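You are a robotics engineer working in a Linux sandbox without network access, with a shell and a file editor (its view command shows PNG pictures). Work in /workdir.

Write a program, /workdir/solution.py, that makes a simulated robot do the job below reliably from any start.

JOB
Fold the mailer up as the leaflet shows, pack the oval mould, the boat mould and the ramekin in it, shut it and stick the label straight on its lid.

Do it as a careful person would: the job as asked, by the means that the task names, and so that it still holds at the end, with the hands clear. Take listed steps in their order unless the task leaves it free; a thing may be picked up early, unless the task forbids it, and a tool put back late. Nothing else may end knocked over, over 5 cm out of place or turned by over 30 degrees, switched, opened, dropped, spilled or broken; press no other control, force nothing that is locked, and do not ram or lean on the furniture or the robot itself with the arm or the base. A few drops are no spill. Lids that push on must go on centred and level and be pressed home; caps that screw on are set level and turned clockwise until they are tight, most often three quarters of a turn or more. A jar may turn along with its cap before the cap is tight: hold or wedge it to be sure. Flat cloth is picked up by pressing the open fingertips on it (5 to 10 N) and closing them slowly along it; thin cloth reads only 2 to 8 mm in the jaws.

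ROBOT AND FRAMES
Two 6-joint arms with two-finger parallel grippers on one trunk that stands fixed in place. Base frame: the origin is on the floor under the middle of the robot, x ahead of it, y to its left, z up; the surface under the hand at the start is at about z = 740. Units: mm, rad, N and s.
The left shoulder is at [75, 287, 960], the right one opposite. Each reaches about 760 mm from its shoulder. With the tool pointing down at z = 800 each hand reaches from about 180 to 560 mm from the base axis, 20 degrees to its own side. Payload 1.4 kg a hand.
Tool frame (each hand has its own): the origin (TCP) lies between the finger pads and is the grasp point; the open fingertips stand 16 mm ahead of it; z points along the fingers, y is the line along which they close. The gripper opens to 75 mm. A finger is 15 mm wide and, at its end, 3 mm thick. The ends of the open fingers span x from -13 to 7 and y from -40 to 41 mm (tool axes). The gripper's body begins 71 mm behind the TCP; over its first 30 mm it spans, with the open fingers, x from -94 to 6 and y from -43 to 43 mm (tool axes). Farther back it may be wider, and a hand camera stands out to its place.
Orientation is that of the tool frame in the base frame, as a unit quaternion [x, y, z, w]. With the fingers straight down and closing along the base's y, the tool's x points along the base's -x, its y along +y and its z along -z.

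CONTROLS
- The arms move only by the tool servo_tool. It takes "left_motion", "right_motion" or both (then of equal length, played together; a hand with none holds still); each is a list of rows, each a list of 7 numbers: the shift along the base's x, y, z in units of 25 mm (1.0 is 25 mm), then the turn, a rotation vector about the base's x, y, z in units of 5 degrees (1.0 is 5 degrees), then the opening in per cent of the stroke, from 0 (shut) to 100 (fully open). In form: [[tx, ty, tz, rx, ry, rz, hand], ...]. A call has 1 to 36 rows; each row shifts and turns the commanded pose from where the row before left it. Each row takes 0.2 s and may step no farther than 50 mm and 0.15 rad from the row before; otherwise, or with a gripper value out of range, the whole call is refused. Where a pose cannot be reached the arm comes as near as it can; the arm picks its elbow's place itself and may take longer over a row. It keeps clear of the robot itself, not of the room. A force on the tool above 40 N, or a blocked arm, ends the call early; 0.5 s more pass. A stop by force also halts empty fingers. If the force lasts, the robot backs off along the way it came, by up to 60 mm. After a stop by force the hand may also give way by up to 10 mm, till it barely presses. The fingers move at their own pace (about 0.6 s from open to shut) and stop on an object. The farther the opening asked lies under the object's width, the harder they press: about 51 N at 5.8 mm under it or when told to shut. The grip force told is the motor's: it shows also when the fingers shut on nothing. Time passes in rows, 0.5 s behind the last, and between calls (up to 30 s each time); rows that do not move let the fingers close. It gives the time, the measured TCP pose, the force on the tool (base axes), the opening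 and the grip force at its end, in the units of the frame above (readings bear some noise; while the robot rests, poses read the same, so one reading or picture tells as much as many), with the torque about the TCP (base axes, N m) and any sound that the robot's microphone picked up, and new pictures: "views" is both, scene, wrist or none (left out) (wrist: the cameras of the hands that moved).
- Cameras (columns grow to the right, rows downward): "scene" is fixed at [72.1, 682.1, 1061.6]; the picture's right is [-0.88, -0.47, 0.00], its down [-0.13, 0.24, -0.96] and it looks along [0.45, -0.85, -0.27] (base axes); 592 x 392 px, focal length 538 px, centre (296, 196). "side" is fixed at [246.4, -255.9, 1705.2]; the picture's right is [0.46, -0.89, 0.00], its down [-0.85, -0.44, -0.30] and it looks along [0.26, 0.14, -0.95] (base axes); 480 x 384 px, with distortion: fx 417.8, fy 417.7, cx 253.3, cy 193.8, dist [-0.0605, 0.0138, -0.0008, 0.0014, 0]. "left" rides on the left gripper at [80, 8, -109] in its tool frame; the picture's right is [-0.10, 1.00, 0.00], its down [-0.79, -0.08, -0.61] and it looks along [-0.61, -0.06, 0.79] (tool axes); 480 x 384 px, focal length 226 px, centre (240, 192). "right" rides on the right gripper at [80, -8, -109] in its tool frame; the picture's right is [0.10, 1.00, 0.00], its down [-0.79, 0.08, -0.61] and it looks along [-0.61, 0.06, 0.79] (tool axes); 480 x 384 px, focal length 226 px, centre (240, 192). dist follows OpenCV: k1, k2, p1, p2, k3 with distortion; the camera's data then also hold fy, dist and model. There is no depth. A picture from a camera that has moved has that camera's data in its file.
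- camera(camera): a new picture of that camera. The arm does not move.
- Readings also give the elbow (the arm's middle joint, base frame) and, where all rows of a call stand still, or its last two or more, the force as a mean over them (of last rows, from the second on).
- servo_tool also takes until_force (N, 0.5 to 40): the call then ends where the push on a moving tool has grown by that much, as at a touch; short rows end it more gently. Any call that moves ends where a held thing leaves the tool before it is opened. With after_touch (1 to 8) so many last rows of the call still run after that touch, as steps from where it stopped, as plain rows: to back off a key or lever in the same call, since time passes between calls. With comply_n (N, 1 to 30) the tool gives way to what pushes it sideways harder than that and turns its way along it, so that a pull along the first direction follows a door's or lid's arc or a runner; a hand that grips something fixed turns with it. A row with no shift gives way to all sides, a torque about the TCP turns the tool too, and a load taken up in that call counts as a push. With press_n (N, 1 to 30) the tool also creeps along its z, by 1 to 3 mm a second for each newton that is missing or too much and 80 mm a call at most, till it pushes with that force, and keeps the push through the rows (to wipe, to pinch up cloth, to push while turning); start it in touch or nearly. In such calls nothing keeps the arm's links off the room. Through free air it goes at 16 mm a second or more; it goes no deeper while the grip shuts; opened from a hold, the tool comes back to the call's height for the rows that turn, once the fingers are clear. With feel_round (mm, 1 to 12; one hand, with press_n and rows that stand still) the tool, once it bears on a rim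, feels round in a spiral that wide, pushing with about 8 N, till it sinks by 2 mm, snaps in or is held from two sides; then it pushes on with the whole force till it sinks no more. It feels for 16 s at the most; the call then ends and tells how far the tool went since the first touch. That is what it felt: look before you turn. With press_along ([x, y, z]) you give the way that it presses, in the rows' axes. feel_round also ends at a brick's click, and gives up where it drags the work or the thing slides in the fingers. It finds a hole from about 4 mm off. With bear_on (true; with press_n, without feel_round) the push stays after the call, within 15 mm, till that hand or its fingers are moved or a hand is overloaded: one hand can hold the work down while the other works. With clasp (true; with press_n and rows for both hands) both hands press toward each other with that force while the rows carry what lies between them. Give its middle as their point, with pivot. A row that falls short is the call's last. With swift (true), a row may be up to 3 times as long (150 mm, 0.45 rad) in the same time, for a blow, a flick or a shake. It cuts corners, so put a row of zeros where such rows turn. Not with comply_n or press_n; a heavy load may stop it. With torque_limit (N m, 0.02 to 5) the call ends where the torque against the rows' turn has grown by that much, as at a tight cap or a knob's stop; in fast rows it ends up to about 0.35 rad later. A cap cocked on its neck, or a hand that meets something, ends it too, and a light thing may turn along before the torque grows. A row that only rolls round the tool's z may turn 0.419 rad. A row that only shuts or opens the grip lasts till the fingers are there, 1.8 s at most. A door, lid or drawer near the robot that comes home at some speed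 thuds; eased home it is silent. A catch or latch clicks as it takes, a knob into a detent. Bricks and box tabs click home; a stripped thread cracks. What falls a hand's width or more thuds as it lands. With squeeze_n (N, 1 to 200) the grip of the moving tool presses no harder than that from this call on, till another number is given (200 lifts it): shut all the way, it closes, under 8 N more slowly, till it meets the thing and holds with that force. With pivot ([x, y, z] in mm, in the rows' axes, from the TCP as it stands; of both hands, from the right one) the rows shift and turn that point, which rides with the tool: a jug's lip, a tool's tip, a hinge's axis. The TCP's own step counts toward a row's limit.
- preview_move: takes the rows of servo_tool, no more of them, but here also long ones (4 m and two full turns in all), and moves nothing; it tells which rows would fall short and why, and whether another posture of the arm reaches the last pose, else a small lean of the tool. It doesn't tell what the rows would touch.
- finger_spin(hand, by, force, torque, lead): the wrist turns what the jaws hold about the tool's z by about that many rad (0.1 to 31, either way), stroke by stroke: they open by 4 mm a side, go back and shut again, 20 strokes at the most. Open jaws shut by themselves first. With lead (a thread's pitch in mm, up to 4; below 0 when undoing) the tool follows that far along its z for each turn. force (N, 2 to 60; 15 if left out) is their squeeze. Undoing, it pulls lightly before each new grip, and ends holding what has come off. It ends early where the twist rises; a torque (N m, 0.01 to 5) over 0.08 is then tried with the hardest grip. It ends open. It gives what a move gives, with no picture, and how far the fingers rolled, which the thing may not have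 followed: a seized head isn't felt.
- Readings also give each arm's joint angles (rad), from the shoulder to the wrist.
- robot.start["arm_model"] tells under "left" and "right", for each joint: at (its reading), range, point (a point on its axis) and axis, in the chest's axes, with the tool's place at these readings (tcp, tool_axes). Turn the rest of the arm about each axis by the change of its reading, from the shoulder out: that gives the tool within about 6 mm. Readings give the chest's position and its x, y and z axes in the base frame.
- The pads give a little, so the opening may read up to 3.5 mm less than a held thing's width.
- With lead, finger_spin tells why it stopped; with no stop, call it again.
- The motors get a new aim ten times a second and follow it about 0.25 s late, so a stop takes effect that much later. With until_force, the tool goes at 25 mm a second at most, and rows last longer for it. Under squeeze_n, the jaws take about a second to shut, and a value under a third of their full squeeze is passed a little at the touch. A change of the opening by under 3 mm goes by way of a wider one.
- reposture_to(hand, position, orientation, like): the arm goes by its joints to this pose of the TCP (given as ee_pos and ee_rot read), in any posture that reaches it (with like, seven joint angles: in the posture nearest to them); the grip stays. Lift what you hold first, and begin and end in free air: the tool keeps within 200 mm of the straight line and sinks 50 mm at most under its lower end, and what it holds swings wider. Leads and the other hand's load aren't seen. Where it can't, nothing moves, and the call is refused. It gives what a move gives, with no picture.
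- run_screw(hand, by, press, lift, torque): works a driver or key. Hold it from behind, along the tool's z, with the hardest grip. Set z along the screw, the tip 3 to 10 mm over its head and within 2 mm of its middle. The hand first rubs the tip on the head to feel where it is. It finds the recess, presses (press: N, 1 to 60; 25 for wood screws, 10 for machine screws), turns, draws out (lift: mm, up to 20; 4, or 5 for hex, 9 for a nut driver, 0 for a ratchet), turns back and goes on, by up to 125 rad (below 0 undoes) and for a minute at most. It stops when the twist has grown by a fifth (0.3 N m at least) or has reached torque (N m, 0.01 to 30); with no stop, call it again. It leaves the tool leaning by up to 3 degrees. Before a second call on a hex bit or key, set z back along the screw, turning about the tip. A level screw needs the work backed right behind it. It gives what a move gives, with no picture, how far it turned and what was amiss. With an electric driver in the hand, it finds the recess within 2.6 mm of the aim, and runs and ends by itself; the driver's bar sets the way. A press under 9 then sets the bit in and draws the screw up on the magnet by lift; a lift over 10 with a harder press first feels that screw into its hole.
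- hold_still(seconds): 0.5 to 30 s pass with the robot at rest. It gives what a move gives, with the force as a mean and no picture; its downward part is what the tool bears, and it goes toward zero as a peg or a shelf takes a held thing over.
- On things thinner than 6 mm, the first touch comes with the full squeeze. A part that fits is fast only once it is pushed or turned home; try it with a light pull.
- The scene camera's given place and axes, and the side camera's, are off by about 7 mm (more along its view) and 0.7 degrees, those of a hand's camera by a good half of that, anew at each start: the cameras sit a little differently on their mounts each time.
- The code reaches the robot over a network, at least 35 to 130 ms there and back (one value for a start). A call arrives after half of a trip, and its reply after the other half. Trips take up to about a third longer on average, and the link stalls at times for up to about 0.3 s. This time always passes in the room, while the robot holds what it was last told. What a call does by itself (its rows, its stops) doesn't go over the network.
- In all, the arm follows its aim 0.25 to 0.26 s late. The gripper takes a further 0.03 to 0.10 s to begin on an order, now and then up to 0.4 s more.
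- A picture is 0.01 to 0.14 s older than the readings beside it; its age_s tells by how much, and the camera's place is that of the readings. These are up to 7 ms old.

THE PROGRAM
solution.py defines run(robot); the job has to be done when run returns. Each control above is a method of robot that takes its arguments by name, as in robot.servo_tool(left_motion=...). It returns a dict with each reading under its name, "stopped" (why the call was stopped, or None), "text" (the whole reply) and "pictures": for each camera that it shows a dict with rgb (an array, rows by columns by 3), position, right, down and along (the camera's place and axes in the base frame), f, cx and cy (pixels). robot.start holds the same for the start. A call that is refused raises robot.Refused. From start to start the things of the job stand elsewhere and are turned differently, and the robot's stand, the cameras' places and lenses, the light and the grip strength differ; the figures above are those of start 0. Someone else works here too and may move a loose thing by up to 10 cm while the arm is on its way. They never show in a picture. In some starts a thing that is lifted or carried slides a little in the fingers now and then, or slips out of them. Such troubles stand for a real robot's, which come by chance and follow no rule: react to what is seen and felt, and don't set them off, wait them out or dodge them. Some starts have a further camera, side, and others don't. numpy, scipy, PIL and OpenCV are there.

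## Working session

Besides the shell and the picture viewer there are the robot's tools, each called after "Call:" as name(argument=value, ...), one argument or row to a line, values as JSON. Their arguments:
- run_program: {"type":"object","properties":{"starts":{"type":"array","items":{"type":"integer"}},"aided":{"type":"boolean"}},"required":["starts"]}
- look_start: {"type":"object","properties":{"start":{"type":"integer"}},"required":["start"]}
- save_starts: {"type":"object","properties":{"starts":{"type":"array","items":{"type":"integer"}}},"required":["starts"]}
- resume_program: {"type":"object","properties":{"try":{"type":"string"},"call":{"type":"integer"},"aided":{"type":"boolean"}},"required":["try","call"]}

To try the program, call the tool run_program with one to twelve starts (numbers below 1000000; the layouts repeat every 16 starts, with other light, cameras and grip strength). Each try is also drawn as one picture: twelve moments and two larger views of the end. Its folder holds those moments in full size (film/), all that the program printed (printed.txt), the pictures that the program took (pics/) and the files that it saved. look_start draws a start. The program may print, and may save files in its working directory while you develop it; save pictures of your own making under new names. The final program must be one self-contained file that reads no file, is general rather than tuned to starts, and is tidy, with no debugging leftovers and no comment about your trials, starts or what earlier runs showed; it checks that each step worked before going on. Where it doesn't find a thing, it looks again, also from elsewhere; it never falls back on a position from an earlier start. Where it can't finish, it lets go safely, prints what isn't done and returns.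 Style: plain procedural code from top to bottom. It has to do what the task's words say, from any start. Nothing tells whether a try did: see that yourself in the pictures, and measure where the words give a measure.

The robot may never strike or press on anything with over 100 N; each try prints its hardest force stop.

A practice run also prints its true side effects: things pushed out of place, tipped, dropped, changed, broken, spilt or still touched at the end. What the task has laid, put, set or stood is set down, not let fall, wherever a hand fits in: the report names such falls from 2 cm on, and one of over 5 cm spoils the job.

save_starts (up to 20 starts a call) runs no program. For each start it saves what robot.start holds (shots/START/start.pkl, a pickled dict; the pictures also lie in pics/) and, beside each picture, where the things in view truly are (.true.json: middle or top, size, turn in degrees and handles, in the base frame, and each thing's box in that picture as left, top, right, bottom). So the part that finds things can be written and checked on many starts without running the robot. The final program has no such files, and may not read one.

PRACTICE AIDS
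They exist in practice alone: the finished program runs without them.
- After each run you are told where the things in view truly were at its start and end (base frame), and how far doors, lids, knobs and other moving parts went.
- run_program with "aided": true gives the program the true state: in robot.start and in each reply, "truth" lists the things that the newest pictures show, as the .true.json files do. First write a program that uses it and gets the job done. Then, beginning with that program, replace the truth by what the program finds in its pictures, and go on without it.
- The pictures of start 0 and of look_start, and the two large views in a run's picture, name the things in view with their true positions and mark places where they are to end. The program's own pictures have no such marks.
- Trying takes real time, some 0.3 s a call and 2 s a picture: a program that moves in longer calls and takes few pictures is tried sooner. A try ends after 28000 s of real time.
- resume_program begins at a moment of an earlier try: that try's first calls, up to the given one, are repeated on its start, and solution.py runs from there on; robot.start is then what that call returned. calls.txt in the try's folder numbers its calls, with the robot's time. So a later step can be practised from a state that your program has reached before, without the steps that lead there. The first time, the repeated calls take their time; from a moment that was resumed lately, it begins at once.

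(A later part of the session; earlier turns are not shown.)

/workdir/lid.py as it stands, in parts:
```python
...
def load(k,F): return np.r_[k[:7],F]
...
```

```bash
cd /workdir; cat steps.py lid.py
```

```text
from ops import *
def under(c,r,t,lean,d=16):
    """tip of a pad that leans by lean and carries the edge of a panel of length r, hinged at c and raised by t"""
    if t<90-lean: return np.array([c-r*cs(t)[0],1.5+r*cs(t)[1]])+d*np.array([cs(lean)[1],-cs(lean)[0]])
    return np.array([c-(r-d)*cs(t)[0],1.5+(r-d)*cs(t)[1]])
def prefold(robot):
    a=(18,20,90)
    both(robot,left=path(L,[key(a,[-125,28,80],75)],-1),right=path(R,[key((5,35,90),[85,30,70])]))
    press(robot,R,(5,35,90),[85,30],18)
    run_keys(robot,L,key(a,[-125,28,30],75),key(a,[-122,28,-15],75),side=-1,step=15,tol=2); P('low',at_box(L,-1))
    def arc(t,N=1.2):
        x,z=under(51.5,160,t,18,np.interp(t,[20,60],[16,24])); c,s=cs(t); return key(a,[x,28,z],max(30,75-t),(N*c,0,N*s*0.3))
    run_keys(robot,L,key(a,[-122,28,-15],75),*[arc(t) for t in np.linspace(0,30,7)],side=-1,step=6); P('arc',at_box(L,-1))
    def held(t,w):
        c,s=cs(t); return key(a,[51.5-103*c-33*cs(72)[0]-1.5,28,1.5+103*s+33*cs(72)[1]],w)
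    run_keys(robot,L,*[arc(t) for t in np.linspace(30,62,7)],held(66,25),side=-1,step=10); P('arc',at_box(L,-1))
    run_keys(robot,L,held(66,25),held(66,10),held(66,0),side=-1,still=3); P('pinch',at_box(L,-1),S['r']['left_width'])
    run_keys(robot,R,key((5,35,90),[85,30,15]),key((5,40,90),[100,90,70]),key((5,40,90),[60,150,130]),step=20); P('free')
    run_keys(robot,L,*[held(t,0)-np.r_[0,0,0,(66-t)/66*25,0,0,0,0,0,0] for t in np.linspace(66,0,8)],side=-1,step=12); P('down',at_box(L,-1))
def fold_front(robot):
    press(robot,R,(8,35,0),[22,50],25); P('hold',at_box(R)); sync()
    def arc(t):
        x,z=under(-51.5,57,t,18,11); c,s=cs(t)
        return key((18,20,90),[x-1.5*s,28,z-1.5*c],np.interp(t,[72,80,120,150],[15,25,25,15]),(s,0,c))
    push(robot,L,[arc(t) for t in (72,72,95,118,132)],3,side=-1,most=4.5); P('front',at_box(L,-1))
    push(robot,L,[arc(t) for t in (132,144,152,158,163,168)],5,side=-1,most=24,grow=2.5,slack=2,log='more')
    free=lambda t:np.r_[arc(t)[:7],0,0,0]
    run_keys(robot,L,*[free(t) for t in (150,130,110,90,70)],key((18,20,90),[-80,28,80],25),mv(HOLD,z=85),side=-1,step=15); P('off')
def lidkey(t):
    c,s=cs(t); dn=7*s+28*max(c,0); r=np.interp(t,[30,145],[176,170])
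    return key((np.interp(t,[30,90],[20,0]),np.interp(t,[30,90],[42,45]),np.interp(t,[100,145],[0,30])),[51.5+r*c+dn*s,55,1.5+r*s-dn*c])
def backkey(b,r,N=0):
    c,s=cs(b); d=ramp(r,[50,170],[3,6])
    return key((0,ramp(r,[45,170],[15,45]),ramp(r,[45,170],[45,23])),[51.5+r*c+d*s,ramp(r,[45,170],[35,55]),1.5+r*s-d*c],0,(-N*s*0.5,0,N*c))
HOLD=key((0,40,0),[-20,136,3])
def fold_back(robot):
    press(robot,L,HOLD[:3],HOLD[3:5],25); sync()
    k=lidkey(25); out=np.r_[0,0,0,0,32,12,0,0,0,0]
    run_keys(robot,R,key((8,35,0),[22,50,20]),key((8,35,0),[30,90,70]),key((20,42,0),[170,150,130]),k+out*2,k+out,step=25); P('by',at_box(R))
    run_keys(robot,R,k+out,k,*[lidkey(t) for t in np.linspace(40,135,10)],step=20); P('lid',at_box(R))
    run_keys(robot,R,lidkey(135),backkey(135,130,1),backkey(135,80,2),backkey(135,45,3.5),step=15); P('slid',at_box(R))
    push(robot,R,[backkey(t,45,1) for t in (135,144,152,158,163,167)],5,most=24,grow=2.5,slack=2,log='more')
    run_keys(robot,R,backkey(160,45),backkey(135,45),backkey(135,80),backkey(135,130),*[lidkey(t) for t in np.linspace(135,80,6)],step=20); P('back')
    run_keys(robot,R,lidkey(80),lidkey(80)+out*2,key((0,45,0),[100,175,120]),step=25); P('off')
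def mv(k,x=0,y=0,z=0,w=0): return k+np.r_[0,0,0,x,y,z,w,0,0,0]
GRIP=key((0,35,90),[-51.5,48,30])
def grip_front(robot,h):
    run_keys(robot,h,mv(GRIP,-7,30,55,50),mv(GRIP,-7,0,0,50),step=15,tol=2)
    run_keys(robot,h,mv(GRIP,-7,0,0,50),mv(GRIP,0,0,0,12),GRIP,still=3); P('grip',at_box(h),S['r'][h+'_width'])
def ungrip(robot,h):
    run_keys(robot,h,GRIP,mv(GRIP,-3,0,0,30),mv(GRIP,-3,35,50,30),step=20)
def earkey(sg,e):
    if sg>0:
        p,n=spot('bearL',51.5+ramp(e,[-60,-30,45,90],[24,16,16,22]),84.8+ramp(e,[-60,-30],[33,34]),-ramp(e,[-60,0,60],[14,10,6]),back=ramp(e,[-60,0,90,120,155],[86,88,88,86,84]),bearL=e)
        att=(ramp(e,[25,55,80,115,150],[0,20,42,48,53]),ramp(e,[45,122,150],[45,18,10]),0)
    else:
        p,n=spot('fearL',-51.5-24,84.8+36,-ramp(e,[-60,0,60],[14,9,6]),front=90,fearL=e)
        att=(ramp(e,[0,90,135],[20,12,6]),ramp(e,[0,60],[20,30]),90)
    return key(att,p,0,n*ramp(e,[-30,0,90,140],[0,0.8,1,2.6 if sg>0 else 1.6]))
def free(k): return np.r_[k[:7],0,0,0]
def fold_ear(robot,h,sg):
    k=earkey(sg,-62); end=165 if sg>0 else 155
    run_keys(robot,h,*([key((0,45,0),[60,165,90]),mv(k,10,55,50),mv(k,10)] if sg>0 else [key((15,35,60),[-30,165,100]),mv(k,z=55)]),k,step=20,tol=2.5); P('at',at_box(h))
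    for a,b in((-58,90),(90,end)):
        run_keys(robot,h,*[earkey(sg,e) for e in np.linspace(a,b,9 if b==90 else 6)],step=12); P('ear',b,earkey(sg,b)[3:6],at_box(h))
    run_keys(robot,h,free(earkey(sg,end)),free(earkey(sg,115)),free(earkey(sg,85)),mv(free(earkey(sg,72)),0,15,45),step=15); P('off',W())
LID=key((2,40,90),[55,45,135])
def grip_lid(robot,h):
    run_keys(robot,h,key((5,40,60),[30,190,170],75),mv(LID,5,95,75,75),mv(LID,5,w=75),step=20,tol=3)
    run_keys(robot,h,mv(LID,5,w=75),mv(LID,w=15),LID,LID,LID+np.r_[np.zeros(9),-5],still=2); P('lid',at_box(h),S['r'][h+'_width'],W())
def ungrip_lid(robot,h):
    run_keys(robot,h,LID,mv(LID,w=30),mv(LID,0,95,75,30),key((5,40,60),[20,190,150],30),step=25)
def nudge_back(robot,h):
    k=key((0,45,0),[62,55,150])
    run_keys(robot,h,key((15,45,0),[20,165,110]),mv(k,60,100,0),mv(k,60),step=25)
    run_keys(robot,h,mv(k,60),k,step=12,still=2); P('nudge',at_box(h),W())
    run_keys(robot,h,mv(k,20),mv(k,20,105),step=25)
def anchor(h): S[h]['held']=true_pose(h)
def carry(robot,h,B):
    go(robot,h,B@inv(S['box'])@S[h]['aim'],step=10,rstep=0.04,learn=False); S['box']=B
def rolled(h,a,F=0):
    c=np.array([0,88.2*SIDE[h],0]); Rm=rotv([-np.radians(a)*SIDE[h],0,0]); B=S['box']
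    return track(h,[B@pose(Rm,c-Rm@c)@inv(B)@S[h]['held']],step=5,rstep=0.03,still=0)+[(S[h]['held'],S[h]['grip'],np.array([0,0,-F]))]*(F>0)
def sidekey(a):
    c,s=cs(a); r=104; d=np.interp(a,[15,60],[14,6])
    return key((np.interp(a,[20,70],[15,40]),np.interp(a,[45,90],[40,20]),0),[-8,88.2+r*c+d*s,1.5+r*s-d*c],0,(0,-s*0.8,c*0.8))
def overkey(b):
    c,s=cs(b); r=np.interp(b,[0,90],[46,48]); d=np.interp(b,[0,70],[6,1.5]); y=87-r*s+d*c
    return key((40,np.interp(b,[0,75],[20,0]),0),[-8,y,59.6+r*c+d*s],np.interp(b,[30,75],[0,57]),(0,-c*1.8,-s*1.8))
def tuckkey(b):
    c,s=cs(b); r=42; y=81.4-r*c-1.5*s
    return key((40,0,0),[np.interp(b,[0,60],[-8,0]),y,59.6-r*s+1.5*c+ramp(b,[65,90],[0,7])],np.interp(b,[0,60,90],[96,92,89.9])-y,(0,0,-2*c))
def roll_side(robot,h):
    o=OTHER[h]; a=(20,40,0)
    both(robot,**{h:path(h,[key(a,[0,215,130]),key(a,[0,232,85])]),o:rolled(o,17)}); P('rolled',W())
    run_keys(robot,h,key(a,[0,232,85]),key(a,[0,220,58]),key(a,[0,188,56]),sidekey(42),step=12); P('under',at_box(h))
    both(robot,**{h:path(h,[sidekey(t) for t in(42,51,60)]),o:rolled(o,0)}); P('60',at_box(h),W())
    run_keys(robot,h,*[sidekey(t) for t in np.linspace(60,90,5)]); P('side',at_box(h),W())
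    run_keys(robot,h,*[overkey(t) for t in np.linspace(0,90,10)],side=-1); P('over',overkey(90)[3:6],at_box(h,-1))
    mark('over'+h); tuck(robot,h,0)
    for _ in range(2):
        if 'click' in S['heard']: break
        run_keys(robot,h,key((40,35,0),[-8,83,115],70),key((40,35,0),[-8,81,76],70),key((40,35,0),[-8,34,80],70,(0,-3.5,0)),key((40,10,0),[-8,42,54],50,(0,-2,0)),tuckkey(35),side=-1); P('again',at_box(h,-1))
        tuck(robot,h,35)
    if 'click' not in S['heard']: raise RuntimeError('side not latched')
    run_keys(robot,h,key((30,20,0),[-20,135,110],10),step=20)
def jaw(robot,h,w,**opts):
    r=robot.servo_tool(**{h+'_motion':[[0,0,0,0,0,0,float(w/0.75)]]},**opts); S[h]['grip']=w; take(r)
    return r[h+'_width'],r[h+'_grip_force']
def tuck(robot,h,first):
    S['heard']=[]; log=lambda n:P(n,at_box(h,-1),S['r'][h+'_width'],S['r'][h+'_grip_force'],S['heard'],A(h[0].upper()+'top',h[0].upper()+'inner'))
    for t0,t1 in((first,60),(60,90)): run_keys(robot,h,*[tuckkey(t) for t in np.linspace(t0,t1,4)],side=-1,step=5)
    log('tuck'); k=key((40,0,0),[0,84.8,25],15); w=9.7; width=S['r'][h+'_width']
    for i in range(8):
        if 'click' in S['heard']: break
        if i: run_keys(robot,h,k)
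        if i or width>10.3: width=jaw(robot,h,w)[0]
        play(robot,{h:path(h,[np.r_[k[:5],21,S[h]['grip'],0,0,-6]],still=1)}); log((round(w,1),width)); jaw(robot,h,15)
        w+=0.3*(width<9.5)-0.3*(width>10.3)
    jaw(robot,h,25); run_keys(robot,h,mv(k,w=10),mv(k,z=59,w=10),step=20); log('off')
    seat(robot,h)
def seat(robot,h):
    a=(25,45,0)
    run_keys(robot,h,key((35,10,0),[0,75,90]),key(a,[3,63,75]),key(a,[3,63,54]),key(a,[3,63,54],0,(0,0,-10)),step=10,still=2); P('seat',at_box(h),S['heard'])
    run_keys(robot,h,key(a,[3,63,54]),key(a,[0,70,90]),step=20); P('off',S['heard'])
def sound(): return [l for l in S['r']['text'].split('\n') if not l.startswith(('left_','right_','chest','time_s','left joints','right joints','stops'))]
def swap(robot,h):
    o=OTHER[h]; run_keys(robot,h,mv(GRIP,-7,70,75,50),step=25)
    ungrip(robot,o); run_keys(robot,o,key((15,35,60),[-70,150,100])); sync(); grip_front(robot,h)
def W(): return A('front','back','lid')
def run(robot):
    robot.camera(camera='side')
    fold_front(robot); mark('front'); fold_back(robot); mark('back'); ears(robot)
def ears(robot):
    robot.camera(camera='side'); sync()
    run_keys(robot,R,key((0,45,0),[100,175,120]),key((0,35,60),[-30,150,130]),step=25)
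    grip_front(robot,R); run_keys(robot,L,mv(HOLD,z=15),mv(HOLD,-20,20,80)); sync(); carry(robot,R,planar(392,-10,0)); sync()
    grip_lid(robot,L); ungrip(robot,R); sync(); fold_ear(robot,R,1); mark('bearR')
    ungrip_lid(robot,L); sync(); grip_lid(robot,R); sync(); fold_ear(robot,L,1); mark('bearL'); sides(robot)
def sides(robot):
    robot.camera(camera='side'); sync()
    run_keys(robot,L,key((15,35,60),[-70,150,100]),step=25); grip_front(robot,L); ungrip_lid(robot,R); sync(); fold_ear(robot,R,-1); mark('ears')
    sync(); anchor(L); roll_side(robot,R); mark('sideR')
    swap(robot,R); sync(); fold_ear(robot,L,-1); sync(); anchor(R); roll_side(robot,L); mark('sideL')
def t(robot):
    robot.camera(camera='side'); sync()
    anchor(L); roll_side(robot,R); mark('sideR')
    swap(robot,R); sync(); fold_ear(robot,L,-1); sync(); anchor(R); roll_side(robot,L); mark('sideL')
    ungrip(robot,R); robot.camera(camera='side'); robot.camera(camera='scene')
from steps import *
def lidpt(lam,r,d,y):
    """a point r along the lid from its crease and d in front of it, the lid being tipped forward by lam"""
    c,s=cs(lam); return np.array([53-r*s-d*c,y,59.1+r*c-d*s])
def load(k,F): return np.r_[k[:7],F]
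def steady(o,down,F=np.zeros(3),p=np.zeros(3)):
    """a row that keeps a holding hand where it took hold, bearing down and taking up the other hand's force F at p"""
    T=S[o]['held']; return [(T,0,np.r_[[0,0,-down]-F,TIP,np.cross(p-at(T,TIP),-F)])]
def take_lid(robot,o):
    """the box's frame follows this hand from now on, as if the lid that it pinches stood upright"""
    p=at_box(o); S['box']=S['box']@shifted(np.eye(4),[p[0]+S['r'][o+'_width']/2-53.7,0,0])
    anchor(o); S[o].update(rel=inv(S[o]['held'])@S['box'],way=np.zeros(6),F=np.zeros(3)); play(robot,{o:steady(o,4)})
def creep(robot,h,keyat,hinge,axes,first,last,N,name):
    """bend a panel of the lid step by step with one fingertip, pushing as hard as it takes"""
    o=OTHER[h]; grid=np.linspace(first,last+30,30)
    bearing=lambda p:np.degrees(np.arctan2(-(p-hinge)[0],(p-hinge)[axes]))%360
    table=np.unwrap([bearing(keyat(t)[3:6]) for t in grid],period=360); table-=360*(table[0]>180); goal=first
    for i in range(24):
        S['box']=true_pose(o)@S[o]['rel']; p=at_box(h,-1); a=np.interp((bearing(p)+90)%360-90,table,grid)
        P('creep',round(a),'r',round(np.hypot(*(p-hinge)[[0,axes]])),'N',round(N,1),p,A(name,'lid'))
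        if a>last-5 and goal==last: return
        if i: N=np.clip(N+np.clip((goal-a-4)/8,-1,1),2.5,9)
        goal=min(a+20,last); S[h]['F']=np.zeros(3); tr=[kpose(h,load(keyat(t),keyat(t)[7:]*N),-1) for t in((a+goal)/2,goal,goal)]
        play(robot,{h:tr,o:[steady(o,4,0.8*F[:3]*[1,1,0],at(T,F[3:]))[0] for T,_,F in tr]})
    raise RuntimeError(name)
def wingkey(w):
    c,s=cs(w); r=ramp(w,[100,150],[36,33]); d=r*s-ramp(w,[0,45,90,135],[8,6,3,1.5])*c; y=77+r*c+ramp(w,[0,90,150],[0,4,2])*s
    gap=ramp(w,[50,85],[0,d+8]) if w<85 else d+ramp(w,[85,150,175],[8,4,-4])
    return key((0,ramp(w,[80,150],[55,74]),90),lidpt(0,47,d,y),max(gap,0),(-c,-s,0))
def fold_wing(robot,h):
    k=free(wingkey(-28)); o=OTHER[h]
    run_keys(robot,h,key((5,45,80),[30,190,150]),mv(k,0,45,25),k,side=-1,step=20,tol=3); P('at',at_box(h,-1))
    run_keys(robot,h,k,free(wingkey(5)),side=-1)
    creep(robot,h,wingkey,lidpt(0,47,0,77),1,0,145,2.5,h[0].upper()+'wing')
    play(robot,{h:path(h,[load(wingkey(w),wingkey(w)[7:]*N) for w,N in((145,3),(160,2),(175,0))],side=-1,still=2),o:steady(o,4)}); P('flat',S['r'][h+'_width'],at_box(h))
    run_keys(robot,h,*[free(wingkey(w)) for w in(175,150,120,100)],mv(free(wingkey(100)),0,60,25),side=-1,step=15); P('off',W())
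TOP=key((2,35,90),lidpt(0,84,0,42))
def grip_top(robot,h):
    run_keys(robot,h,key((5,40,70),[30,170,210],60),mv(TOP,0,55,80,60),mv(TOP,w=60),step=20,tol=3)
    run_keys(robot,h,mv(TOP,w=60),mv(TOP,w=15),TOP,still=3); P('top',at_box(h),S['r'][h+'_width'],W()); sync(); take_lid(robot,h)
def ungrip_top(robot,h):
    k=np.r_[TOP[:3],at_box(h),0,0,0,0]
    run_keys(robot,h,k,mv(k,w=30),mv(k,0,55,80,30),key((5,40,70),[20,170,210],30),step=25)
def flappt(lam,f,rho,off,y):
    c,s=cs(f); return lidpt(lam,100.9+rho*c+off*s,rho*s-off*c,y)
def twistkey(lam,f,w=0,rho=14): return key((lam+f,25,90),flappt(lam,f,rho,0,25),w)
def fold_flap(robot,h):
    log=lambda n:P(n,at_box(h),S['r'][h+'_width'],A('flap','lid','back','Lwing','Rwing'))
    run_keys(robot,h,twistkey(0,0,50,70)+np.r_[0,0,0,0,35,0,0,0,0,0],twistkey(0,0,50),step=20,tol=2)
    run_keys(robot,h,twistkey(0,0,50),twistkey(0,0,15),twistkey(0,0),still=3); log('pinch')
    for a,b in(((0,0),(-15,55)),((-15,55),(-35,114))):
        run_keys(robot,h,load(twistkey(*a),(0,0,-2)),load(twistkey(*b),(0,0,-2)),still=4); log(b)
    run_keys(robot,h,twistkey(-35,114),twistkey(-24,88),twistkey(-8,61)); log('back')
    run_keys(robot,h,twistkey(-8,61),twistkey(-8,61,30),twistkey(-8,61,30,75)+np.r_[0,0,0,0,28,0,0,0,0,0],step=15); log('off')
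def rearkey(lam,r,back,w,n=0,N=0,f=0):
    c,s=cs(lam+f); cl,sl=cs(lam)
    return key((back,45,90),lidpt(lam,r,-1.5,24)+[ramp(lam,[0,40],[4,0]),0,0],w,(-N*c-n*cl,0,-N*s-n*sl))
def roofkey(lam,f,n=0):
    r=ramp(f,[60,90,119],[85,80,72]); d=lidpt(lam,r,-1.5,0)-flappt(lam,f,36,1.5,0); N=max(f-58,0)*0.045
    return rearkey(lam,r,np.degrees(np.arctan2(d[2],d[0])),np.linalg.norm(d),(n*85-N*(36+101*cs(f)[0]))/r,N,f)
def shut(robot,h):
    log=lambda n:P(n,at_box(h,1),at_box(h,-1),S['r'][h+'_width'],A('flap','lid','back','Lwing','Rwing'),at_box(OTHER[h],-1))
    k=rearkey(-24,85,0,75); S['heard']=[]
    run_keys(robot,h,mv(k,0,35,70),mv(k,0,15,25),k,side=1,step=15,tol=2); log('at')
    run_keys(robot,h,k,rearkey(5,85,-5,75,1),side=1); log('on')
    n=push(robot,h,[rearkey(lam,85,ramp(lam,[5,42],[-5,-18]),75,1) for lam in(5,24,42,42)],1.5,side=1,most=5,slack=3,log='tip'); log(n)
    keys=[rearkey(42,85,-18,75,n),rearkey(42,85,-18,48,n),roofkey(42,60,n),roofkey(43,76,n),roofkey(45,92,n),roofkey(48,108,n),roofkey(52,119,n),roofkey(60,119,n),roofkey(67,115,n),rearkey(73,70,24,40,n*1.3),rearkey(82,69,9,54,n+2),rearkey(93,69,5,60,8)]
    for a,b in zip(keys,keys[1:]): run_keys(robot,h,a,b,side=1,step=6); log(b[3:6])
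    run_keys(robot,h,rearkey(85,69,5,60),rearkey(60,69,5,60),key((10,45,90),[-10,130,170],40),side=1,step=15); log(S['heard'])
STRIP=key((10,45,0),[0,85,61],9)
def hold_strip(robot,h):
    run_keys(robot,h,key((15,40,0),[-20,170,150],9),mv(STRIP,0,25,45),mv(STRIP,z=13),side=-1,step=20,tol=1.5)
    run_keys(robot,h,mv(STRIP,z=13),mv(STRIP,z=-1),load(mv(STRIP,z=-1),(0,-1,-10)),side=-1,step=4,still=2); P('strip',at_box(h,-1))
    run_keys(robot,h,load(mv(STRIP,z=-1),(0,-1,-10)),load(mv(STRIP,z=-1),(0,-1.5,-24)),side=-1,still=2); P('strip',at_box(h,-1),S['r'][h+'_ft_force'])
def let_strip(robot,h):
    run_keys(robot,h,load(STRIP,(0,0,-12)),STRIP,mv(STRIP,0,10,15),mv(STRIP,0,60,60),side=-1,step=20)
def fresh(robot,h):
    r=robot.hold_still(seconds=0.5); p=np.array(r[h+'_ee_pos'])+[0,0,15]
    take(robot.reposture_to(hand=h,position=list(p),orientation=list(r[h+'_ee_rot']),like=list(r[h+'_joint angles'])))
    S[h].update(Tc=pose(readpose(r,h)[:3,:3],p),aim=true_pose(h),way=np.zeros(6))
def lid(robot):
    robot.camera(camera='side'); fresh(robot,L); sync(); carry(robot,R,planar(412,10,0)); ungrip(robot,R); sync(); wings(robot)
def wings(robot):
    grip_top(robot,R); fold_wing(robot,L); sync(); grip_top(robot,L); ungrip_top(robot,R); fold_wing(robot,R); ungrip_top(robot,L); mark('wings'); t2(robot)
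def t2(robot):
    robot.camera(camera='side'); sync(); assert min(S['ang']['wingL'],S['ang']['wingR'])>85
    hold_strip(robot,L); sync(); fold_flap(robot,R); mark('flap'); shut(robot,R); let_strip(robot,L); mark('shut'); robot.hold_still(seconds=10); robot.camera(camera='side'); robot.camera(camera='scene'); P(W())
def t(robot):
    robot.camera(camera='side'); sync()
    anchor(L); roll_side(robot,R); mark('sideR')
    swap(robot,R); sync(); fold_ear(robot,L,-1); sync(); anchor(R); roll_side(robot,L); mark('sideL'); lid(robot)
```

```bash
cd /workdir; cat kin.py vis.py cal.py dev.py devlog.py
```

```text
import numpy as np
from scipy.spatial.transform import Rotation as Rot
SIDE={'left':1,'right':-1}
LO=np.array([-2.583,-1.535,0.035,-1.535,0.035,-2.059]); HI=np.array([3.019,2.059,3.054,1.535,3.106,2.059])
Q0=np.array([0,0,np.pi/2,0,np.pi/2,0])
def rotv(v):
    a=np.sqrt(v[0]*v[0]+v[1]*v[1]+v[2]*v[2])
    if a<1e-12: return np.eye(3)
    x,y,z=v[0]/a,v[1]/a,v[2]/a; K=np.array([[0,-z,y],[z,0,-x],[-y,x,0]])
    return np.eye(3)+np.sin(a)*K+(1-np.cos(a))*K@K
def logr(R): return Rot.from_matrix(R).as_rotvec()
def pose(R,p):
    T=np.eye(4);T[:3,:3]=R;T[:3,3]=p;return T
def inv(T): return pose(T[:3,:3].T,-T[:3,:3].T@T[:3,3])
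def fk(h,q):
    s=SIDE[h]
    P=np.array([[60,0,919.],[80,0,960],[80,0,1224],[325,0,1284],[399,0,1284],[434.3,0,1284]])+[0,300*s,0]
    A=np.array([[0,0,-s],[0,1,0],[0,1,0],[0,1,0],[0,0,s],[-s,0,0.]])
    R=np.eye(3);t=np.zeros(3);Pw=[];Aw=[]
    for j in range(6):
        Pw.append(R@P[j]+t);Aw.append(R@A[j])
        r=rotv(A[j]*(q[j]-Q0[j])); t=t+R@(P[j]-r@P[j]); R=R@r
    T=pose(R@np.array([[0,0,1],[0,1,0],[-1,0,0.]]),R@np.array([565.3,300*s,1240])+t)
    return T,np.array(Pw),np.array(Aw)
def jac(T,P,A): return np.vstack([np.cross(A,T[:3,3]-P).T,A.T])
def ik(h,Tg,q=None,n=60):
    q=np.array([0.5,0.5,1.2,1.0,1.57,0.]) if q is None else np.array(q,float)
    W=np.array([1,1,1,200,200,200.])
    for i in range(n):
        T,P,A=fk(h,q); e=np.r_[Tg[:3,3]-T[:3,3],logr(Tg[:3,:3]@T[:3,:3].T)]*W
        if np.abs(e).max()<0.02: break
        J=jac(T,P,A)*W[:,None]
        d=np.linalg.solve(J.T@J+100*np.eye(6),J.T@e); d*=min(1,0.4/np.abs(d).max())
        q=np.clip(q+d,LO,HI)
    return q,np.linalg.norm(e)
def six(r,h): return np.delete(np.array(r[h+'_joint angles']),2)
def readpose(r,h): return pose(Rot.from_quat(r[h+'_ee_rot']).as_matrix(),r[h+'_ee_pos'])
def campose(c): return pose(np.column_stack([c['right'],c['down'],c['along']]),c['position'])
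import numpy as np, cv2
from kin import *
from scipy.ndimage import map_coordinates
THICK=3.0
def _half():
    wing=[(111+44*t-21.8*t*(1-t),77+48*t+21.8*t*(1-t)) for t in np.linspace(0,1,6)]
    return dict(
     outer=('base',88.2,[(-53,88.2),(-53,146.3),(-48.9,146.3),(48.9,146.3),(53,146.3),(53,88.2)],(2,5)),
     top=('outer',146.3,[(-48.9,146.3),(-48.9,153.1),(48.9,153.1),(48.9,146.3)],(1,3)),
     inner=('top',153.1,[(-48.7,153.1),(-45.8,209),(45.8,209),(48.7,153.1)],(3,)),
     fear=('front',84.8,[(-106.7,84.8),(-105.4,106.5),(-91.2,131.4),(-58,131.4),(-54.5,127),(-54,84.8)],(5,)),
     bear=('back',84.8,[(54,84.8),(54.5,127),(58,131.4),(91.2,131.4),(105.4,106.5),(106.7,84.8)],(5,)),
     wing=('lid',77,wing+[(184.8,125),(201.3,77)],(7,)))
def build():
    corner=[(237.2+22.8*np.sin(t),49.3+22.8*np.cos(t)) for t in np.linspace(0,np.pi/2,5)]
    notch=[(-108.5+12*np.cos(t),12*np.sin(t)) for t in np.linspace(-np.pi/2,np.pi/2,7)]
    P={'base':(None,None,None,[(-51.5,-88.2),(-51.5,88.2),(51.5,88.2),(51.5,-88.2)],(0,1,2,3)),
       'front':('base',(-51.5,0),(0,1,0),[(-51.5,84.8),(-51.5,-84.8),(-108.5,-84.8),*notch,(-108.5,84.8)],(0,1,10)),
       'back':('base',(51.5,0),(0,-1,0),[(51.5,-84.8),(51.5,84.8),(109.1,84.8),(109.1,-84.8)],(0,1,2,3)),
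       'lid':('back',(109.1,0),(0,-1,0),[(109.1,-77),(109.1,77),(210,77),(210,-77)],(0,1,2,3)),
       'flap':('lid',(210,0),(0,-1,0),[(210,-72.1),(210,72.1),*corner,*[(x,-y) for x,y in corner[::-1]]],(0,))}
    for tag,s in (('L',1),('R',-1)):
        for n,(par,y,poly,creases) in _half().items():
            P[n+tag]=(par+tag if par in('outer','top') else par,(0,s*y),(s,0,0),[(a,s*b) for a,b in poly],creases)
    return P
PANELS=build(); NAMES=list(PANELS); IDX={n:i for i,n in enumerate(NAMES)}
POLY=[np.array(PANELS[n][3],float) for n in NAMES]
def frames(ang):
    F=[]
    for n,(par,pt,ax,_,_) in PANELS.items():
        if par is None: F.append(np.eye(4)); continue
        R=rotv(np.array(ax)*np.radians(ang.get(n,0.))); c=np.array([*pt,THICK/2])
        F.append(F[IDX[par]]@pose(R,c-R@c))
    return np.array(F)
def samples(gap=5.0):
    out=[]
    def add(i,poly,creases,sign):
        poly=np.array(poly,float); nxt=np.roll(poly,-1,0); area=np.sum(poly[:,0]*nxt[:,1]-poly[:,1]*nxt[:,0])
        for k,(a,b) in enumerate(zip(poly,nxt)):
            L=np.linalg.norm(b-a); n=max(1,int(L/gap)); d=(b-a)/L; nrm=np.array([d[1],-d[0]])*np.sign(area)*sign
            for t in (np.arange(n)+1)/(n+1): out.append([i,*(a+(b-a)*t),*nrm,k in creases])
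    for i,n in enumerate(NAMES): add(i,POLY[i],PANELS[n][4],1)
    for s in (1,-1): add(0,[(-10.6,78.8*s),(10.6,78.8*s),(10.6,83.3*s),(-10.6,83.3*s)],(),-1)
    return np.array(out)
SAMP=samples()
MASKS=[]
for poly in POLY:
    m=np.zeros((800,800),np.uint8); cv2.fillPoly(m,[np.int32(np.round((poly+400)*16))],1,shift=4); MASKS.append(m)
MASKS=np.array(MASKS)
FOC,CEN=225.7,np.array([239.5,191.5])
def proj(C,P):
    Q=(P-C[:3,3])@C[:3,:3]; return Q[...,:2]/np.maximum(Q[...,2:],1)*FOC+CEN
def rays(C,u): return np.c_[(u-CEN)/FOC,np.ones(len(u))]@C[:3,:3].T
def cast(F,o,d):
    """distance along rays d from o to each panel's mid-plane (inf where it misses)"""
    out=np.full((len(F),len(d)),np.inf)
    for i,T in enumerate(F):
        oo=(o-T[:3,3])@T[:3,:3]; dd=d@T[:3,:3]; t=(THICK/2-oo[2])/np.where(np.abs(dd[:,2])<1e-9,1e-9,dd[:,2])
        p=np.clip(np.round(oo[:2]+dd[:,:2]*t[:,None])+400,0,799).astype(int)
        out[i]=np.where((t>0)&(MASKS[i,p[:,1],p[:,0]]>0),t,np.inf)
    return out
def hand_hulls(w):
    f=np.array([[6,0,17],[6,3,17],[-6,0,17],[-6,3,17],[6,26,-62],[6,0,-62],[-70,0,-62],[-70,22,-62],[-50,12,-33]],float)+[0,w/2,0]
    box=lambda x0,x1,y,z0,z1: np.array([[x,b,z] for x in (x0,x1) for b in(-y,y) for z in (z0,z1)],float)
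    return [f,f*[1,-1,1],box(-94,6,max(46,w/2+26),-68,-56),box(-94,6,48,-100,-62),box(-76,-12,32,-230,-100)]
def draw_hulls(mask,C,hulls,val=1):
    for H in hulls:
        Q=(H-C[:3,3])@C[:3,:3]
        near=Q[:,2]<8
        if near.all(): continue
        if near.any():
            a=Q[~near][:,None];b=Q[near][None]; t=(a[...,2]-8)/(a[...,2]-b[...,2]); Q=np.r_[Q[~near],(a+(b-a)*t[...,None]).reshape(-1,3)]
        u=np.clip(Q[:,:2]/Q[:,2:]*FOC+CEN,-3e4,3e4)
        cv2.fillConvexPoly(mask,cv2.convexHull(np.int32(u)),val)
def edge_points(F,C):
    """model edge samples that show against something that is not card"""
    i=SAMP[:,0].astype(int); T=F[i]; o=C[:3,3]
    up=np.einsum('ij,ij->i',o-T[:,:3,3],T[:,:3,2])>THICK/2
    loc=np.c_[SAMP[:,1:3],up*THICK]; P=np.einsum('ijk,ik->ij',T[:,:3,:3],loc)+T[:,:3,3]
    N=np.einsum('ijk,ik->ij',T[:,:3,:2],SAMP[:,3:5]); u=proj(C,P); t=proj(C,P+np.cross(T[:,:3,2],N))-u
    t/=np.linalg.norm(t,axis=1)[:,None]+1e-9; n=np.c_[-t[:,1],t[:,0]]; across=((proj(C,P+N)-u)*n).sum(1); n*=np.sign(across)[:,None]
    depth=(P-o)@C[:3,2]
    hit=cast(F,o,rays(C,u)); hit[i,np.arange(len(i))]=np.inf
    seen=(hit.min(0)>depth-8)&(depth>15)&(np.abs(across)*depth/FOC>0.12)
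    behind=cast(F,o,rays(C,u+n*(1.5+2.5*FOC/np.maximum(depth,15))[:,None])).min(0)
    slot=np.arange(len(i))>=len(i)-10
    return i,loc,u,n,seen,np.isfinite(behind)&~slot,depth
def find_edges(f,u,n,reach):
    s=np.arange(-reach-1.5,reach+1.51,0.5); Q=u[:,None]+n[:,None]*s[None,:,None]
    V=map_coordinates(f,[Q[...,1],Q[...,0]],order=1,mode='nearest'); G=V[:,:-4]-V[:,4:]; k=G.argmax(1); g=G.max(1)
    w=np.maximum(G-0.6*g[:,None],0)*(np.abs(np.arange(G.shape[1])-k[:,None])<4)
    return (w*s[2:-2]).sum(1)/(w.sum(1)+1e-9),g
def cardness(rgb):
    a=cv2.GaussianBlur(rgb.astype(np.float32),(0,0),0.7); return a[...,0]-0.7*a[...,1]
def rob(r,c): return np.sign(r)*c*np.sqrt(np.log1p((r/c)**2))
def solve(f,x,n=3,eps=1e-3):
    for _ in range(n):
        r=f(x); J=np.array([(f(x+eps*e)-r)/eps for e in np.eye(len(x))]).T
        x=x-np.linalg.solve(J.T@J+1e-9*np.eye(len(x)),J.T@r)
    return x
from core import *
from vis import *
MOUNT={'left':pose(rotv([-0.496,-0.5479,1.6017]),[80.12,7.89,-108.47]),'right':pose(rotv([-0.5337,-0.4839,1.4153]),[79.84,-7.92,-109.5])}
FINGER=np.array([[5,26.6,-61],[5,21.3,-42],[5,12.2,-22],[5,6,-3],[5.5,2.9,16],[5.5,0.1,16],[-3.5,-0.2,16],[-10.7,-1.1,5],[-45.8,1.2,-33]])
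FLAT=frames({})
def nudge(T,x): return T@pose(rotv(np.radians(x[:3])),x[3:6])
def planar(x,y,a): return pose(rotv([0,0,np.radians(a)]),[x,y,TABLE])
def heading(B): return np.degrees(np.arctan2(B[1,0],B[0,0]))
def arm_hulls(h):
    T,P,A=fk(h,joints(h)); cube=np.array([[a,b,c] for a in(-1,1) for b in(-1,1) for c in(-1,1)],float)
    out=[at(T,H) for H in hand_hulls(S['r'][h+'_width'])]+[at(T,np.r_[cube*16+[88,0,-118],cube*6+[-20,0,-118]])]
    return out+[np.r_[P[2]+cube*38,P[3]+cube*38],np.r_[P[3]+cube*35,P[4]+cube*35,P[4]*1.9-P[5]*0.9+cube*30]]
def view_of(h,pic):
    M=S[h].get('mount',MOUNT[h]); C=true_pose(h)@M
    own=np.zeros((384,480),np.uint8); draw_hulls(own,M,hand_hulls(S['r'][h+'_width']))
    mask=cv2.dilate(own,np.ones((9,9) if 'mount' in S[h] else (25,25))); mask[:4]=mask[-4:]=1; mask[:,:4]=mask[:,-4:]=1
    other=np.zeros_like(own); draw_hulls(other,C,arm_hulls(OTHER[h])); mask|=cv2.dilate(other,np.ones((9,9)))
    return dict(h=h,rgb=pic['rgb'],f=cardness(pic['rgb']),mask=mask,q=S[h]['q']+sag(h,S[h]['q']),C=C,width=S['r'][h+'_width'])
def look(robot,h):
    r=robot.camera(camera=h); return view_of(h,r['pictures'][h])
def colours(rgb):
    a=cv2.GaussianBlur(rgb.astype(np.float32),(0,0),0.8)+3
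    grey=np.median(a[345:380,170:310].reshape(-1,3),0); a=a*(grey.mean()/grey*[0.98,0.98,1.04])**0.7
    total=a.sum(2); rg=(a[...,0]-a[...,1])/total; gb=(a[...,1]-a[...,2])/total
    return (rg>0.04)&(gb>0.035)&(gb<rg*2.2)&(total>70),(rg<-0.04)&(gb>0)
def fit_mount(h,views):
    t=np.concatenate([k+(np.arange(n)+1)/(n+1) for k,n in enumerate([4,4,4,5,3,3,3,5])]); k=t.astype(int)
    D=FINGER[k+1]-FINGER[k]; P=FINGER[k]+D*(t-k)[:,None]+[0,37.45,0]
    P=np.r_[P,P*[1,-1,1]]; D=np.r_[D,-D*[1,-1,1]]; M=MOUNT[h]
    d=proj(M,P+D*0.01)-proj(M,P); n=np.c_[-d[:,1],d[:,0]]/np.linalg.norm(d,axis=1)[:,None]
    fs=[cv2.GaussianBlur(v['rgb'].astype(np.float32),(0,0),0.6)@np.float32([0.7,1,-0.7]) for v in views if v['width']>73]
    g=np.arange(-11,11.1,1.); ts=np.stack(np.meshgrid(g,g,g[::2]),-1).reshape(-1,3)
    Q=((P-M[:3,3])@M[:3,:3])[None]-ts[:,None]; U=Q[...,:2]/Q[...,2:]*FOC+CEN; score=0
    for f in fs:
        f=np.log(np.maximum(cv2.GaussianBlur(f,(0,0),0.8),0)+10); s=lambda U:map_coordinates(f,[U[...,1],U[...,0]],order=1)
        score=score+np.clip(s(U+2*n)-s(U-2*n),0,0.5).sum(1)
    x=np.r_[0,0,0,ts[score.argmax()]]
    for reach in (4,3,2,2,2):
        u=proj(nudge(M,x),P); found=[find_edges(-f,u,n,reach) for f in fs]
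        off=np.array([o for o,_ in found]); w=np.array([g>12 for _,g in found])/np.sqrt(1+(off/(reach/4))**2)/np.sqrt(len(fs))
        x=solve(lambda x:np.r_[((((proj(nudge(M,x),P)-u)*n).sum(1)-off)*w).ravel(),x*[2,2,2,.2,.2,.2]],x,1)
    return nudge(M,x)
def blank_distance():
    m=MASKS.max(0); m=cv2.morphologyEx(m,cv2.MORPH_CLOSE,np.ones((5,5)))
    return cv2.distanceTransform(1-m,cv2.DIST_L2,5)-cv2.distanceTransform(m,cv2.DIST_L2,5)
BLANK=blank_distance()
def blank_gap(p): return map_coordinates(BLANK,[p[...,1]+400,p[...,0]+400],order=1,mode='nearest')
def on_plane(C,u,z):
    d=rays(C,u); return C[:3,3]+d*((z-C[2,3])/np.minimum(d[:,2],-0.05))[:,None]
def card_contour(v):
    """pixels where the largest patch of card borders on the green table, and pixels within that patch"""
    card,green=colours(v['rgb']); card=cv2.morphologyEx(np.uint8(card&(v['mask']==0)),cv2.MORPH_OPEN,np.ones((5,5)))
    n,lab,stats,_=cv2.connectedComponentsWithStats(card)
    if n<2 or stats[1:,4].max()<1500: return None
    card=np.uint8(np.isin(lab,1+np.flatnonzero(stats[1:,4]>0.15*stats[1:,4].max())))
    edge=(card>cv2.erode(card,np.ones((3,3))))&(cv2.dilate(np.uint8(green),np.ones((7,7)))>0)&(cv2.dilate(v['mask'],np.ones((5,5)))==0)
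    pick=lambda m,n:np.argwhere(m)[:,::-1][::max(1,int(m.sum())//n)].astype(float)
    return pick(edge,150),pick(card>0,60)
def find_blank(v):
    """the flat blank's pose, searched for over the whole table"""
    found=card_contour(v)
    if found is None or len(found[0])<40: return None
    edge,inside=found; E=on_plane(v['C'],edge,TABLE+THICK)[:,:2]; I=on_plane(v['C'],inside,TABLE+THICK)[:,:2]
    g=np.stack(np.meshgrid(np.arange(200,600,12.),np.arange(-300,230,12.)),-1).reshape(-1,1,2); best=[]
    for a in np.arange(-60,61,6.):
        R=planar(0,0,a)[:2,:2]; cost=np.minimum(np.abs(blank_gap((E[::2]-g)@R)),25).mean(1)+np.clip(blank_gap((I-g)@R),0,25).mean(1)
        best.append((cost.min(),*g[cost.argmin(),0],a))
    fits=[rough_fit(v,planar(*b[1:]),edge) for b in sorted(best)[:4]]
    cost,C=min(fits,key=lambda f:f[0])
    return C if cost<1.5 else None
def rough_fit(v,B,edge,scales=(12,8,6,4,3,2,2)):
    C=inv(B)@v['C']; x=np.zeros(6)
    def gaps(x):
        Cx=nudge(C,x); P=on_plane(Cx,edge,THICK); return blank_gap(P)*FOC/np.linalg.norm(P-Cx[:3,3],axis=1)
    for c in scales:
        for _ in range(2):
            w=1/np.sqrt(1+(gaps(x)/c)**2); x=solve(lambda x:np.r_[gaps(x)*w,x*np.repeat([0.5,0.06],3)*c],x,1,0.05)
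    return np.median(np.abs(gaps(x))),nudge(C,x)
def match_edges(v,F,C,reach):
    i,loc,u,n,seen,oncard,_=edge_points(F,C); k=np.clip(np.int32(u),0,[479,383])
    ok=np.flatnonzero(seen&~oncard&(v['mask'][k[:,1],k[:,0]]==0))
    off,g=find_edges(v['f'],u[ok],n[ok],reach); good=g>6; k=ok[good]
    return i[k],loc[k],u[k]+n[k]*off[good,None],n[k],len(ok)
def edge_gaps(F,C,m):
    T=F[m[0]]; return ((proj(C,np.einsum('ijk,ik->ij',T[:,:3,:3],m[1])+T[:,:3,3])-m[2])*m[3]).sum(1)
def fine_fit(v,C):
    for reach in (5,4,3,2,2):
        m=match_edges(v,FLAT,C,reach); w=1/np.sqrt(1+(edge_gaps(FLAT,C,m)/(reach/4))**2)
        C=nudge(C,solve(lambda x:np.r_[edge_gaps(FLAT,nudge(C,x),m)*w,x*0.1],np.zeros(6),1))
    good=np.abs(edge_gaps(FLAT,C,m))<0.8
    return C,tuple(a[good] for a in m[:4]),good.sum()/max(m[4],1)
def fit_arms(views,B):
    """joint offsets, camera leans and the blank's pose that explain all views together"""
    def unpack(x): return {h:(np.radians(x[3+12*k:9+12*k]),nudge(S[h]['mount'],x[9+12*k:15+12*k])) for k,h in enumerate(HANDS)},planar(*x[:3])
    def cost(x,pixels):
        arms,B=unpack(x); out=[]
        for v in views:
            off,M=arms[v['h']]; T=fk(v['h'],v['q']+off)[0]; C=inv(B)@T@M
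            if pixels: out.append(edge_gaps(FLAT,C,v['match'])*3/np.sqrt(len(v['match'][0])))
            out.append(np.r_[at(inv(C),[0,0,0])-at(inv(v['seen']),[0,0,0]),logr(C[:3,:3].T@v['seen'][:3,:3])*150]*(0.15 if pixels else 0.5))
            out.append((T[:3,3]-fk(v['h'],v['q'])[0][:3,3])/25)
        return np.concatenate(out+[x[3:]/np.tile([2,4,4,5,3,4,.3,.3,.3,.6,.6,.6],2)])
    x=np.r_[B[0,3],B[1,3],heading(B),np.zeros(24)]
    x=solve(lambda x:cost(x,True),solve(lambda x:cost(x,False),x,3),2)
    arms,B=unpack(x)
    for v in views: v['rms']=np.sqrt(np.mean(edge_gaps(FLAT,inv(B)@fk(v['h'],v['q']+arms[v['h']][0])[0]@arms[v['h']][1],v['match'])**2))
    return arms,B
def gaze(h,az,tilt,roll,target,dist):
    """tool pose whose camera has the target in the free part of its picture"""
    T=tool(az,tilt,roll,[0,0,0]); C=T@MOUNT[h]; d=C[:3,:3]@[0,-0.36,0.93]
    return shifted(T,np.array(target)-d*dist-C[:3,3])
def rest(h): return tool(-20*SIDE[h],15,0,[330,230*SIDE[h],930])
def measure_blank(v,B=None):
    C=None
    if B is not None:
        found=card_contour(v)
        if found is not None and len(found[0])>30:
            cost,C=rough_fit(v,B,found[0]); C=C if cost<1.5 else None
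    C=find_blank(v) if C is None else C
    if C is None: return False
    v['seen'],v['match'],share=fine_fit(v,C); v['share']=share
    return share>0.45 and len(v['match'][0])>50
def flatten(B): return planar(B[0,3],B[1,3],heading(B))
def calibrate(robot):
    views=[]; every=[]
    for x,y,z,tilt in ((275,200,1000,-2),(400,210,990,16),(330,120,960,10)):
        if views and y<150: break
        play(robot,{h:track(h,[tool(-8*SIDE[h],tilt,0,[x,SIDE[h]*y-40,z])],grip=75,step=40,still=2) for h in HANDS})
        for h in HANDS:
            v=look(robot,h); every.append(v)
            if measure_blank(v): views.append(v)
    if not views: return False
    for h in HANDS: S[h]['mount']=fit_mount(h,[v for v in every if v['h']==h])
    arms,B=fit_arms(views,flatten(views[0]['C']@inv(views[0]['seen'])))
    for h in HANDS: S[h]['off']=arms[h][0]; S[h]['aim']=true_pose(h)
    for h in HANDS:
        s=SIDE[h]; az=np.degrees(np.arctan2(B[1,3]-300*s,B[0,3]-60)); o=OTHER[h]
        for k,(da,tilt,roll,y,dist) in enumerate([(0,30,0,30,260),(-25,40,-65,60,230),(-20,20,20,70,240),(25,25,50,0,250)]):
            T=gaze(h,az+da*s,tilt,roll*s,at(B,[20,y*s,0]),dist)
            T=shifted(T,[0,0,max(0,TABLE+75-at(T,TIP)[2])])
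            if ik(h,T,joints(h))[1]>3: print('skip',h,k); continue
            tracks={h:track(h,[T],step=40,rstep=0.13,still=2)}
            if k==0: tracks[o]=track(o,[shifted(rest(o),[0,-60*s+B[1,3]/2,0])],step=40,rstep=0.13)
            play(robot,tracks); v=look(robot,h); every.append(v)
            if measure_blank(v,B): views.append(v)
    for h in HANDS: S[h]['mount']=fit_mount(h,[v for v in every if v['h']==h])
    arms,B=fit_arms(views,B)
    for h in HANDS: S[h]['off'],S[h]['mount']=arms[h]; S[h]['aim']=true_pose(h)
    S['box']=B
    for v in every: v['C']=fk(v['h'],v['q']+S[v['h']]['off'])[0]@S[v['h']]['mount']
    S['views']=every
    print('cal',len(every),[(v['h'][0],len(v['match'][0]),round(float(v['share']),2),round(float(v['rms']),1)) for v in views],B[:2,3].round(1),round(heading(B),1),*[np.degrees(S[h]['off']).round(1) for h in HANDS])
    return True
import sys,pickle,os,builtins,time,traceback
import numpy as np, devlog, core
np.set_printoptions(precision=1,suppress=True,linewidth=200)
R=[None]; SEEN={}
def short(n): return n[7:].replace('left ','L').replace('right ','R').replace('front ear','fear').replace('back ear','bear').replace(' wall','').replace('wall ','').replace('lid wing','wing').replace('tuck ','')
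def truth():
    t=R[0].last.get('truth') or []
    return ' '.join(f"{short(a['name'])}={a['now']:.0f}" for a in sorted(t,key=lambda a:short(a['name'])) if 'now' in a and abs(SEEN.get(a['name'],0)-a['now'])>1.5 and not SEEN.update({a['name']:a['now']}))+' '+' '.join(f"@{a['centre']} {a['yaw']+90:.0f} t{a['tilt']}" for a in t if a['name']=='mailer')
def P(*a): print(*a,truth())
def mark(name):
    pickle.dump((R[0].n,core.S),open(f'mark_{name}.pkl','wb')); print('MARK',name)
def launch(robot,fn,resume=None):
    robot=devlog.Proxy(robot); R[0]=robot; f=open('out.txt','w'); t0=time.time()
    builtins.print=lambda *a,**k:(f.write(' '.join(map(str,(robot.n,)+a))+'\n'),f.flush())
    for m in list(sys.modules.values()):
        if getattr(m,'__file__','') and str(m.__file__).startswith('/workdir/') and hasattr(m,'mark'): m.mark=mark; m.note=P
    if resume:
        robot.n,s=pickle.load(open(resume,'rb')); core.S.update(s)
    else: core.begin(robot.start)
    try: fn(robot)
    except Exception: print(traceback.format_exc())
    mark('end'); print('END real',round(time.time()-t0),'cpu',round(time.process_time()),'sim',robot.last.get('time_s'))
import pickle, copy
class Proxy:
    def __init__(s,robot,state=None):
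        s._r=robot; s.start=robot.start; s.Refused=robot.Refused; s._f=open('log.pkl','wb'); s.n=0; s.known={}; s.tag=''; s.last=robot.start
        s._dump('start',{},robot.start)
    def _dump(s,name,kw,r):
        s.known.update({a['name']:a for a in r.get('truth') or []})
        pickle.dump(dict(n=s.n,name=name,kw=kw,r=r,tag=s.tag),s._f); s._f.flush()
    def __getattr__(s,name):
        f=getattr(s._r,name)
        def call(**kw):
            r=f(**kw); s.n+=1; s._dump(name,kw,r); s.last=r; return r
        return call
def load(path):
    out=[]
    with open(path+'/log.pkl','rb') as f:
        while True:
            try: out.append(pickle.load(f))
            except EOFError: return out
```

```bash
cd /workdir; cat exp12.py; cat > t1.py <<'E'
import pickle,cv2,numpy as np,sys
for s in sys.argv[1:]:
    d=pickle.load(open(f'runs/077_start{s}/views.pkl','rb'))
    print(s,[(v['h'][0]) for v in d['survey']],[n for n,v in d['close']])
    ims=[v['rgb'] for v in d['survey'][:4]]+[v['rgb'] for n,v in d['close']]
    ims=[cv2.resize(i,None,fx=0.75,fy=0.75,interpolation=cv2.INTER_AREA) for i in ims]
    while len(ims)%4: ims.append(ims[0]*0)
    cv2.imwrite(f'pics/v{s}.png',np.vstack([np.hstack(ims[i:i+4]) for i in range(0,len(ims),4)])[...,::-1])
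E
python3 t1.py 0 4 6 15
```

```text
from lid import *
import pickle,os
def thing(n): return [a for a in dev.R[0].known.values() if a['name']==n][0]
def slim(v): return {k:v[k] for k in('h','rgb','mask','C','width')}
def up(robot,h): go(robot,h,shifted(S[h]['aim'],[0,0,max(0,900-tip(h)[2])]),step=40,still=0)
def drag(robot,B1,spots,F=6):
    B0=S['box']; pts={h:np.array([*spots[h],3]) for h in HANDS}
    T=lambda h,B,dz=0:lean(h,5,22,20,at(B,pts[h])+[0,0,dz])
    play(robot,{h:track(h,[T(h,B0,90),T(h,B0,12)],grip=0,step=35) for h in HANDS}); settle(robot,HANDS,2)
    play(robot,{h:track(h,[T(h,B0)],step=5,still=0)+[(T(h,B0),0,np.array([0,0,-F]))]*2 for h in HANDS})
    n=int(max(np.linalg.norm(at(B1,p)-at(B0,p)) for p in pts.values())/10)+2; a0,a1=heading(B0),heading(B1); tr={h:[] for h in HANDS}
    for t in np.r_[np.linspace(0,1,n)[1:],1,1]:
        B=planar(*(B0[:2,3]*(1-t)+B1[:2,3]*t),a0*(1-t)+a1*t)
        for h in HANDS:
            d=at(B1,pts[h])-at(B0,pts[h]); tr[h].append((T(h,B),0,np.r_[d[:2]/np.linalg.norm(d)*0.3*F,-F]))
    play(robot,tr); P('dragged',[at(inv(B1),tip(h)).round(1) for h in HANDS])
    play(robot,{h:track(h,[T(h,B1),T(h,B1,90)],step=15) for h in HANDS})
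def run(robot):
    calibrate(robot); sync(); print(true_box()[:3,3],S['box'][:3,3]); out=dict(survey=[slim(v) for v in S['views']],G=S['G'],box=S['box'],close=[])
    start=int(os.getcwd().split('start')[1])%16
    play(robot,{h:track(h,[rest(h)],step=40) for h in HANDS})
    for n,h in(('boat mould',L),('ramekin',L),('oval mould',R),('label',R)):
        a=thing(n); p=np.array(a['centre']); az=np.degrees(np.arctan2(p[1]-300*SIDE[h],p[0]-60))
        for tilt in(3,12,22,32):
            T=gaze(h,az,tilt,0,p,250)
            if ik(h,T,joints(h))[1]<1: break
        go(robot,h,T,step=40,rstep=0.13,still=2); out['close'].append((n,slim(look(robot,h))))
        if n!='label':
            yaw=(a['yaw']+180)%180-90 if n!='ramekin' else az
            T=planar(*p[:2],yaw)@(lean(h,36,8,0,[0,0,10]) if n!='ramekin' else lean(h,6,5,90,[-25,0,12])); T=shifted(T,[0,0,30]-T[:3,2]*100)
            if ik(h,T,joints(h))[1]<1: go(robot,h,T,step=40,rstep=0.13,still=2); out['close'].append((n,slim(look(robot,h))))
            else: print('no pregrasp',n,yaw)
        up(robot,h)
        if n in('ramekin','label'): go(robot,h,rest(h),step=40,rstep=0.13)
    out['truth']={a['name']:a for a in dev.R[0].known.values()}; pickle.dump(out,open('views.pkl','wb'))
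    if start in(0,3,9):
        B=S['box']; B1=planar(B[0,3],B[1,3]/2,0); F={0:4,3:7,9:11}[start]; drag(robot,B1,{L:(0,110),R:(0,-110)},F)
        robot.camera(camera=L); sync(); print('target',B1[:2,3],'got',S['box'][:2,3],heading(S['box']))
0 ['l', 'r', 'l', 'r', 'l', 'l', 'l', 'l', 'r', 'r', 'r', 'r'] ['boat mould', 'boat mould', 'ramekin', 'ramekin', 'oval mould', 'oval mould', 'label']
4 ['l', 'r', 'l', 'r', 'l', 'l', 'l', 'l', 'r', 'r', 'r', 'r'] ['boat mould', 'boat mould', 'ramekin', 'ramekin', 'oval mould', 'oval mould', 'label']
6 ['l', 'r', 'l', 'r', 'l', 'l', 'l', 'l', 'r', 'r', 'r', 'r'] ['boat mould', 'boat mould', 'ramekin', 'oval mould', 'oval mould', 'label']
15 ['l', 'r', 'l', 'r', 'l', 'l', 'l', 'l', 'r', 'r', 'r', 'r'] ['boat mould', 'ramekin', 'ramekin', 'oval mould', 'oval mould', 'label']
```

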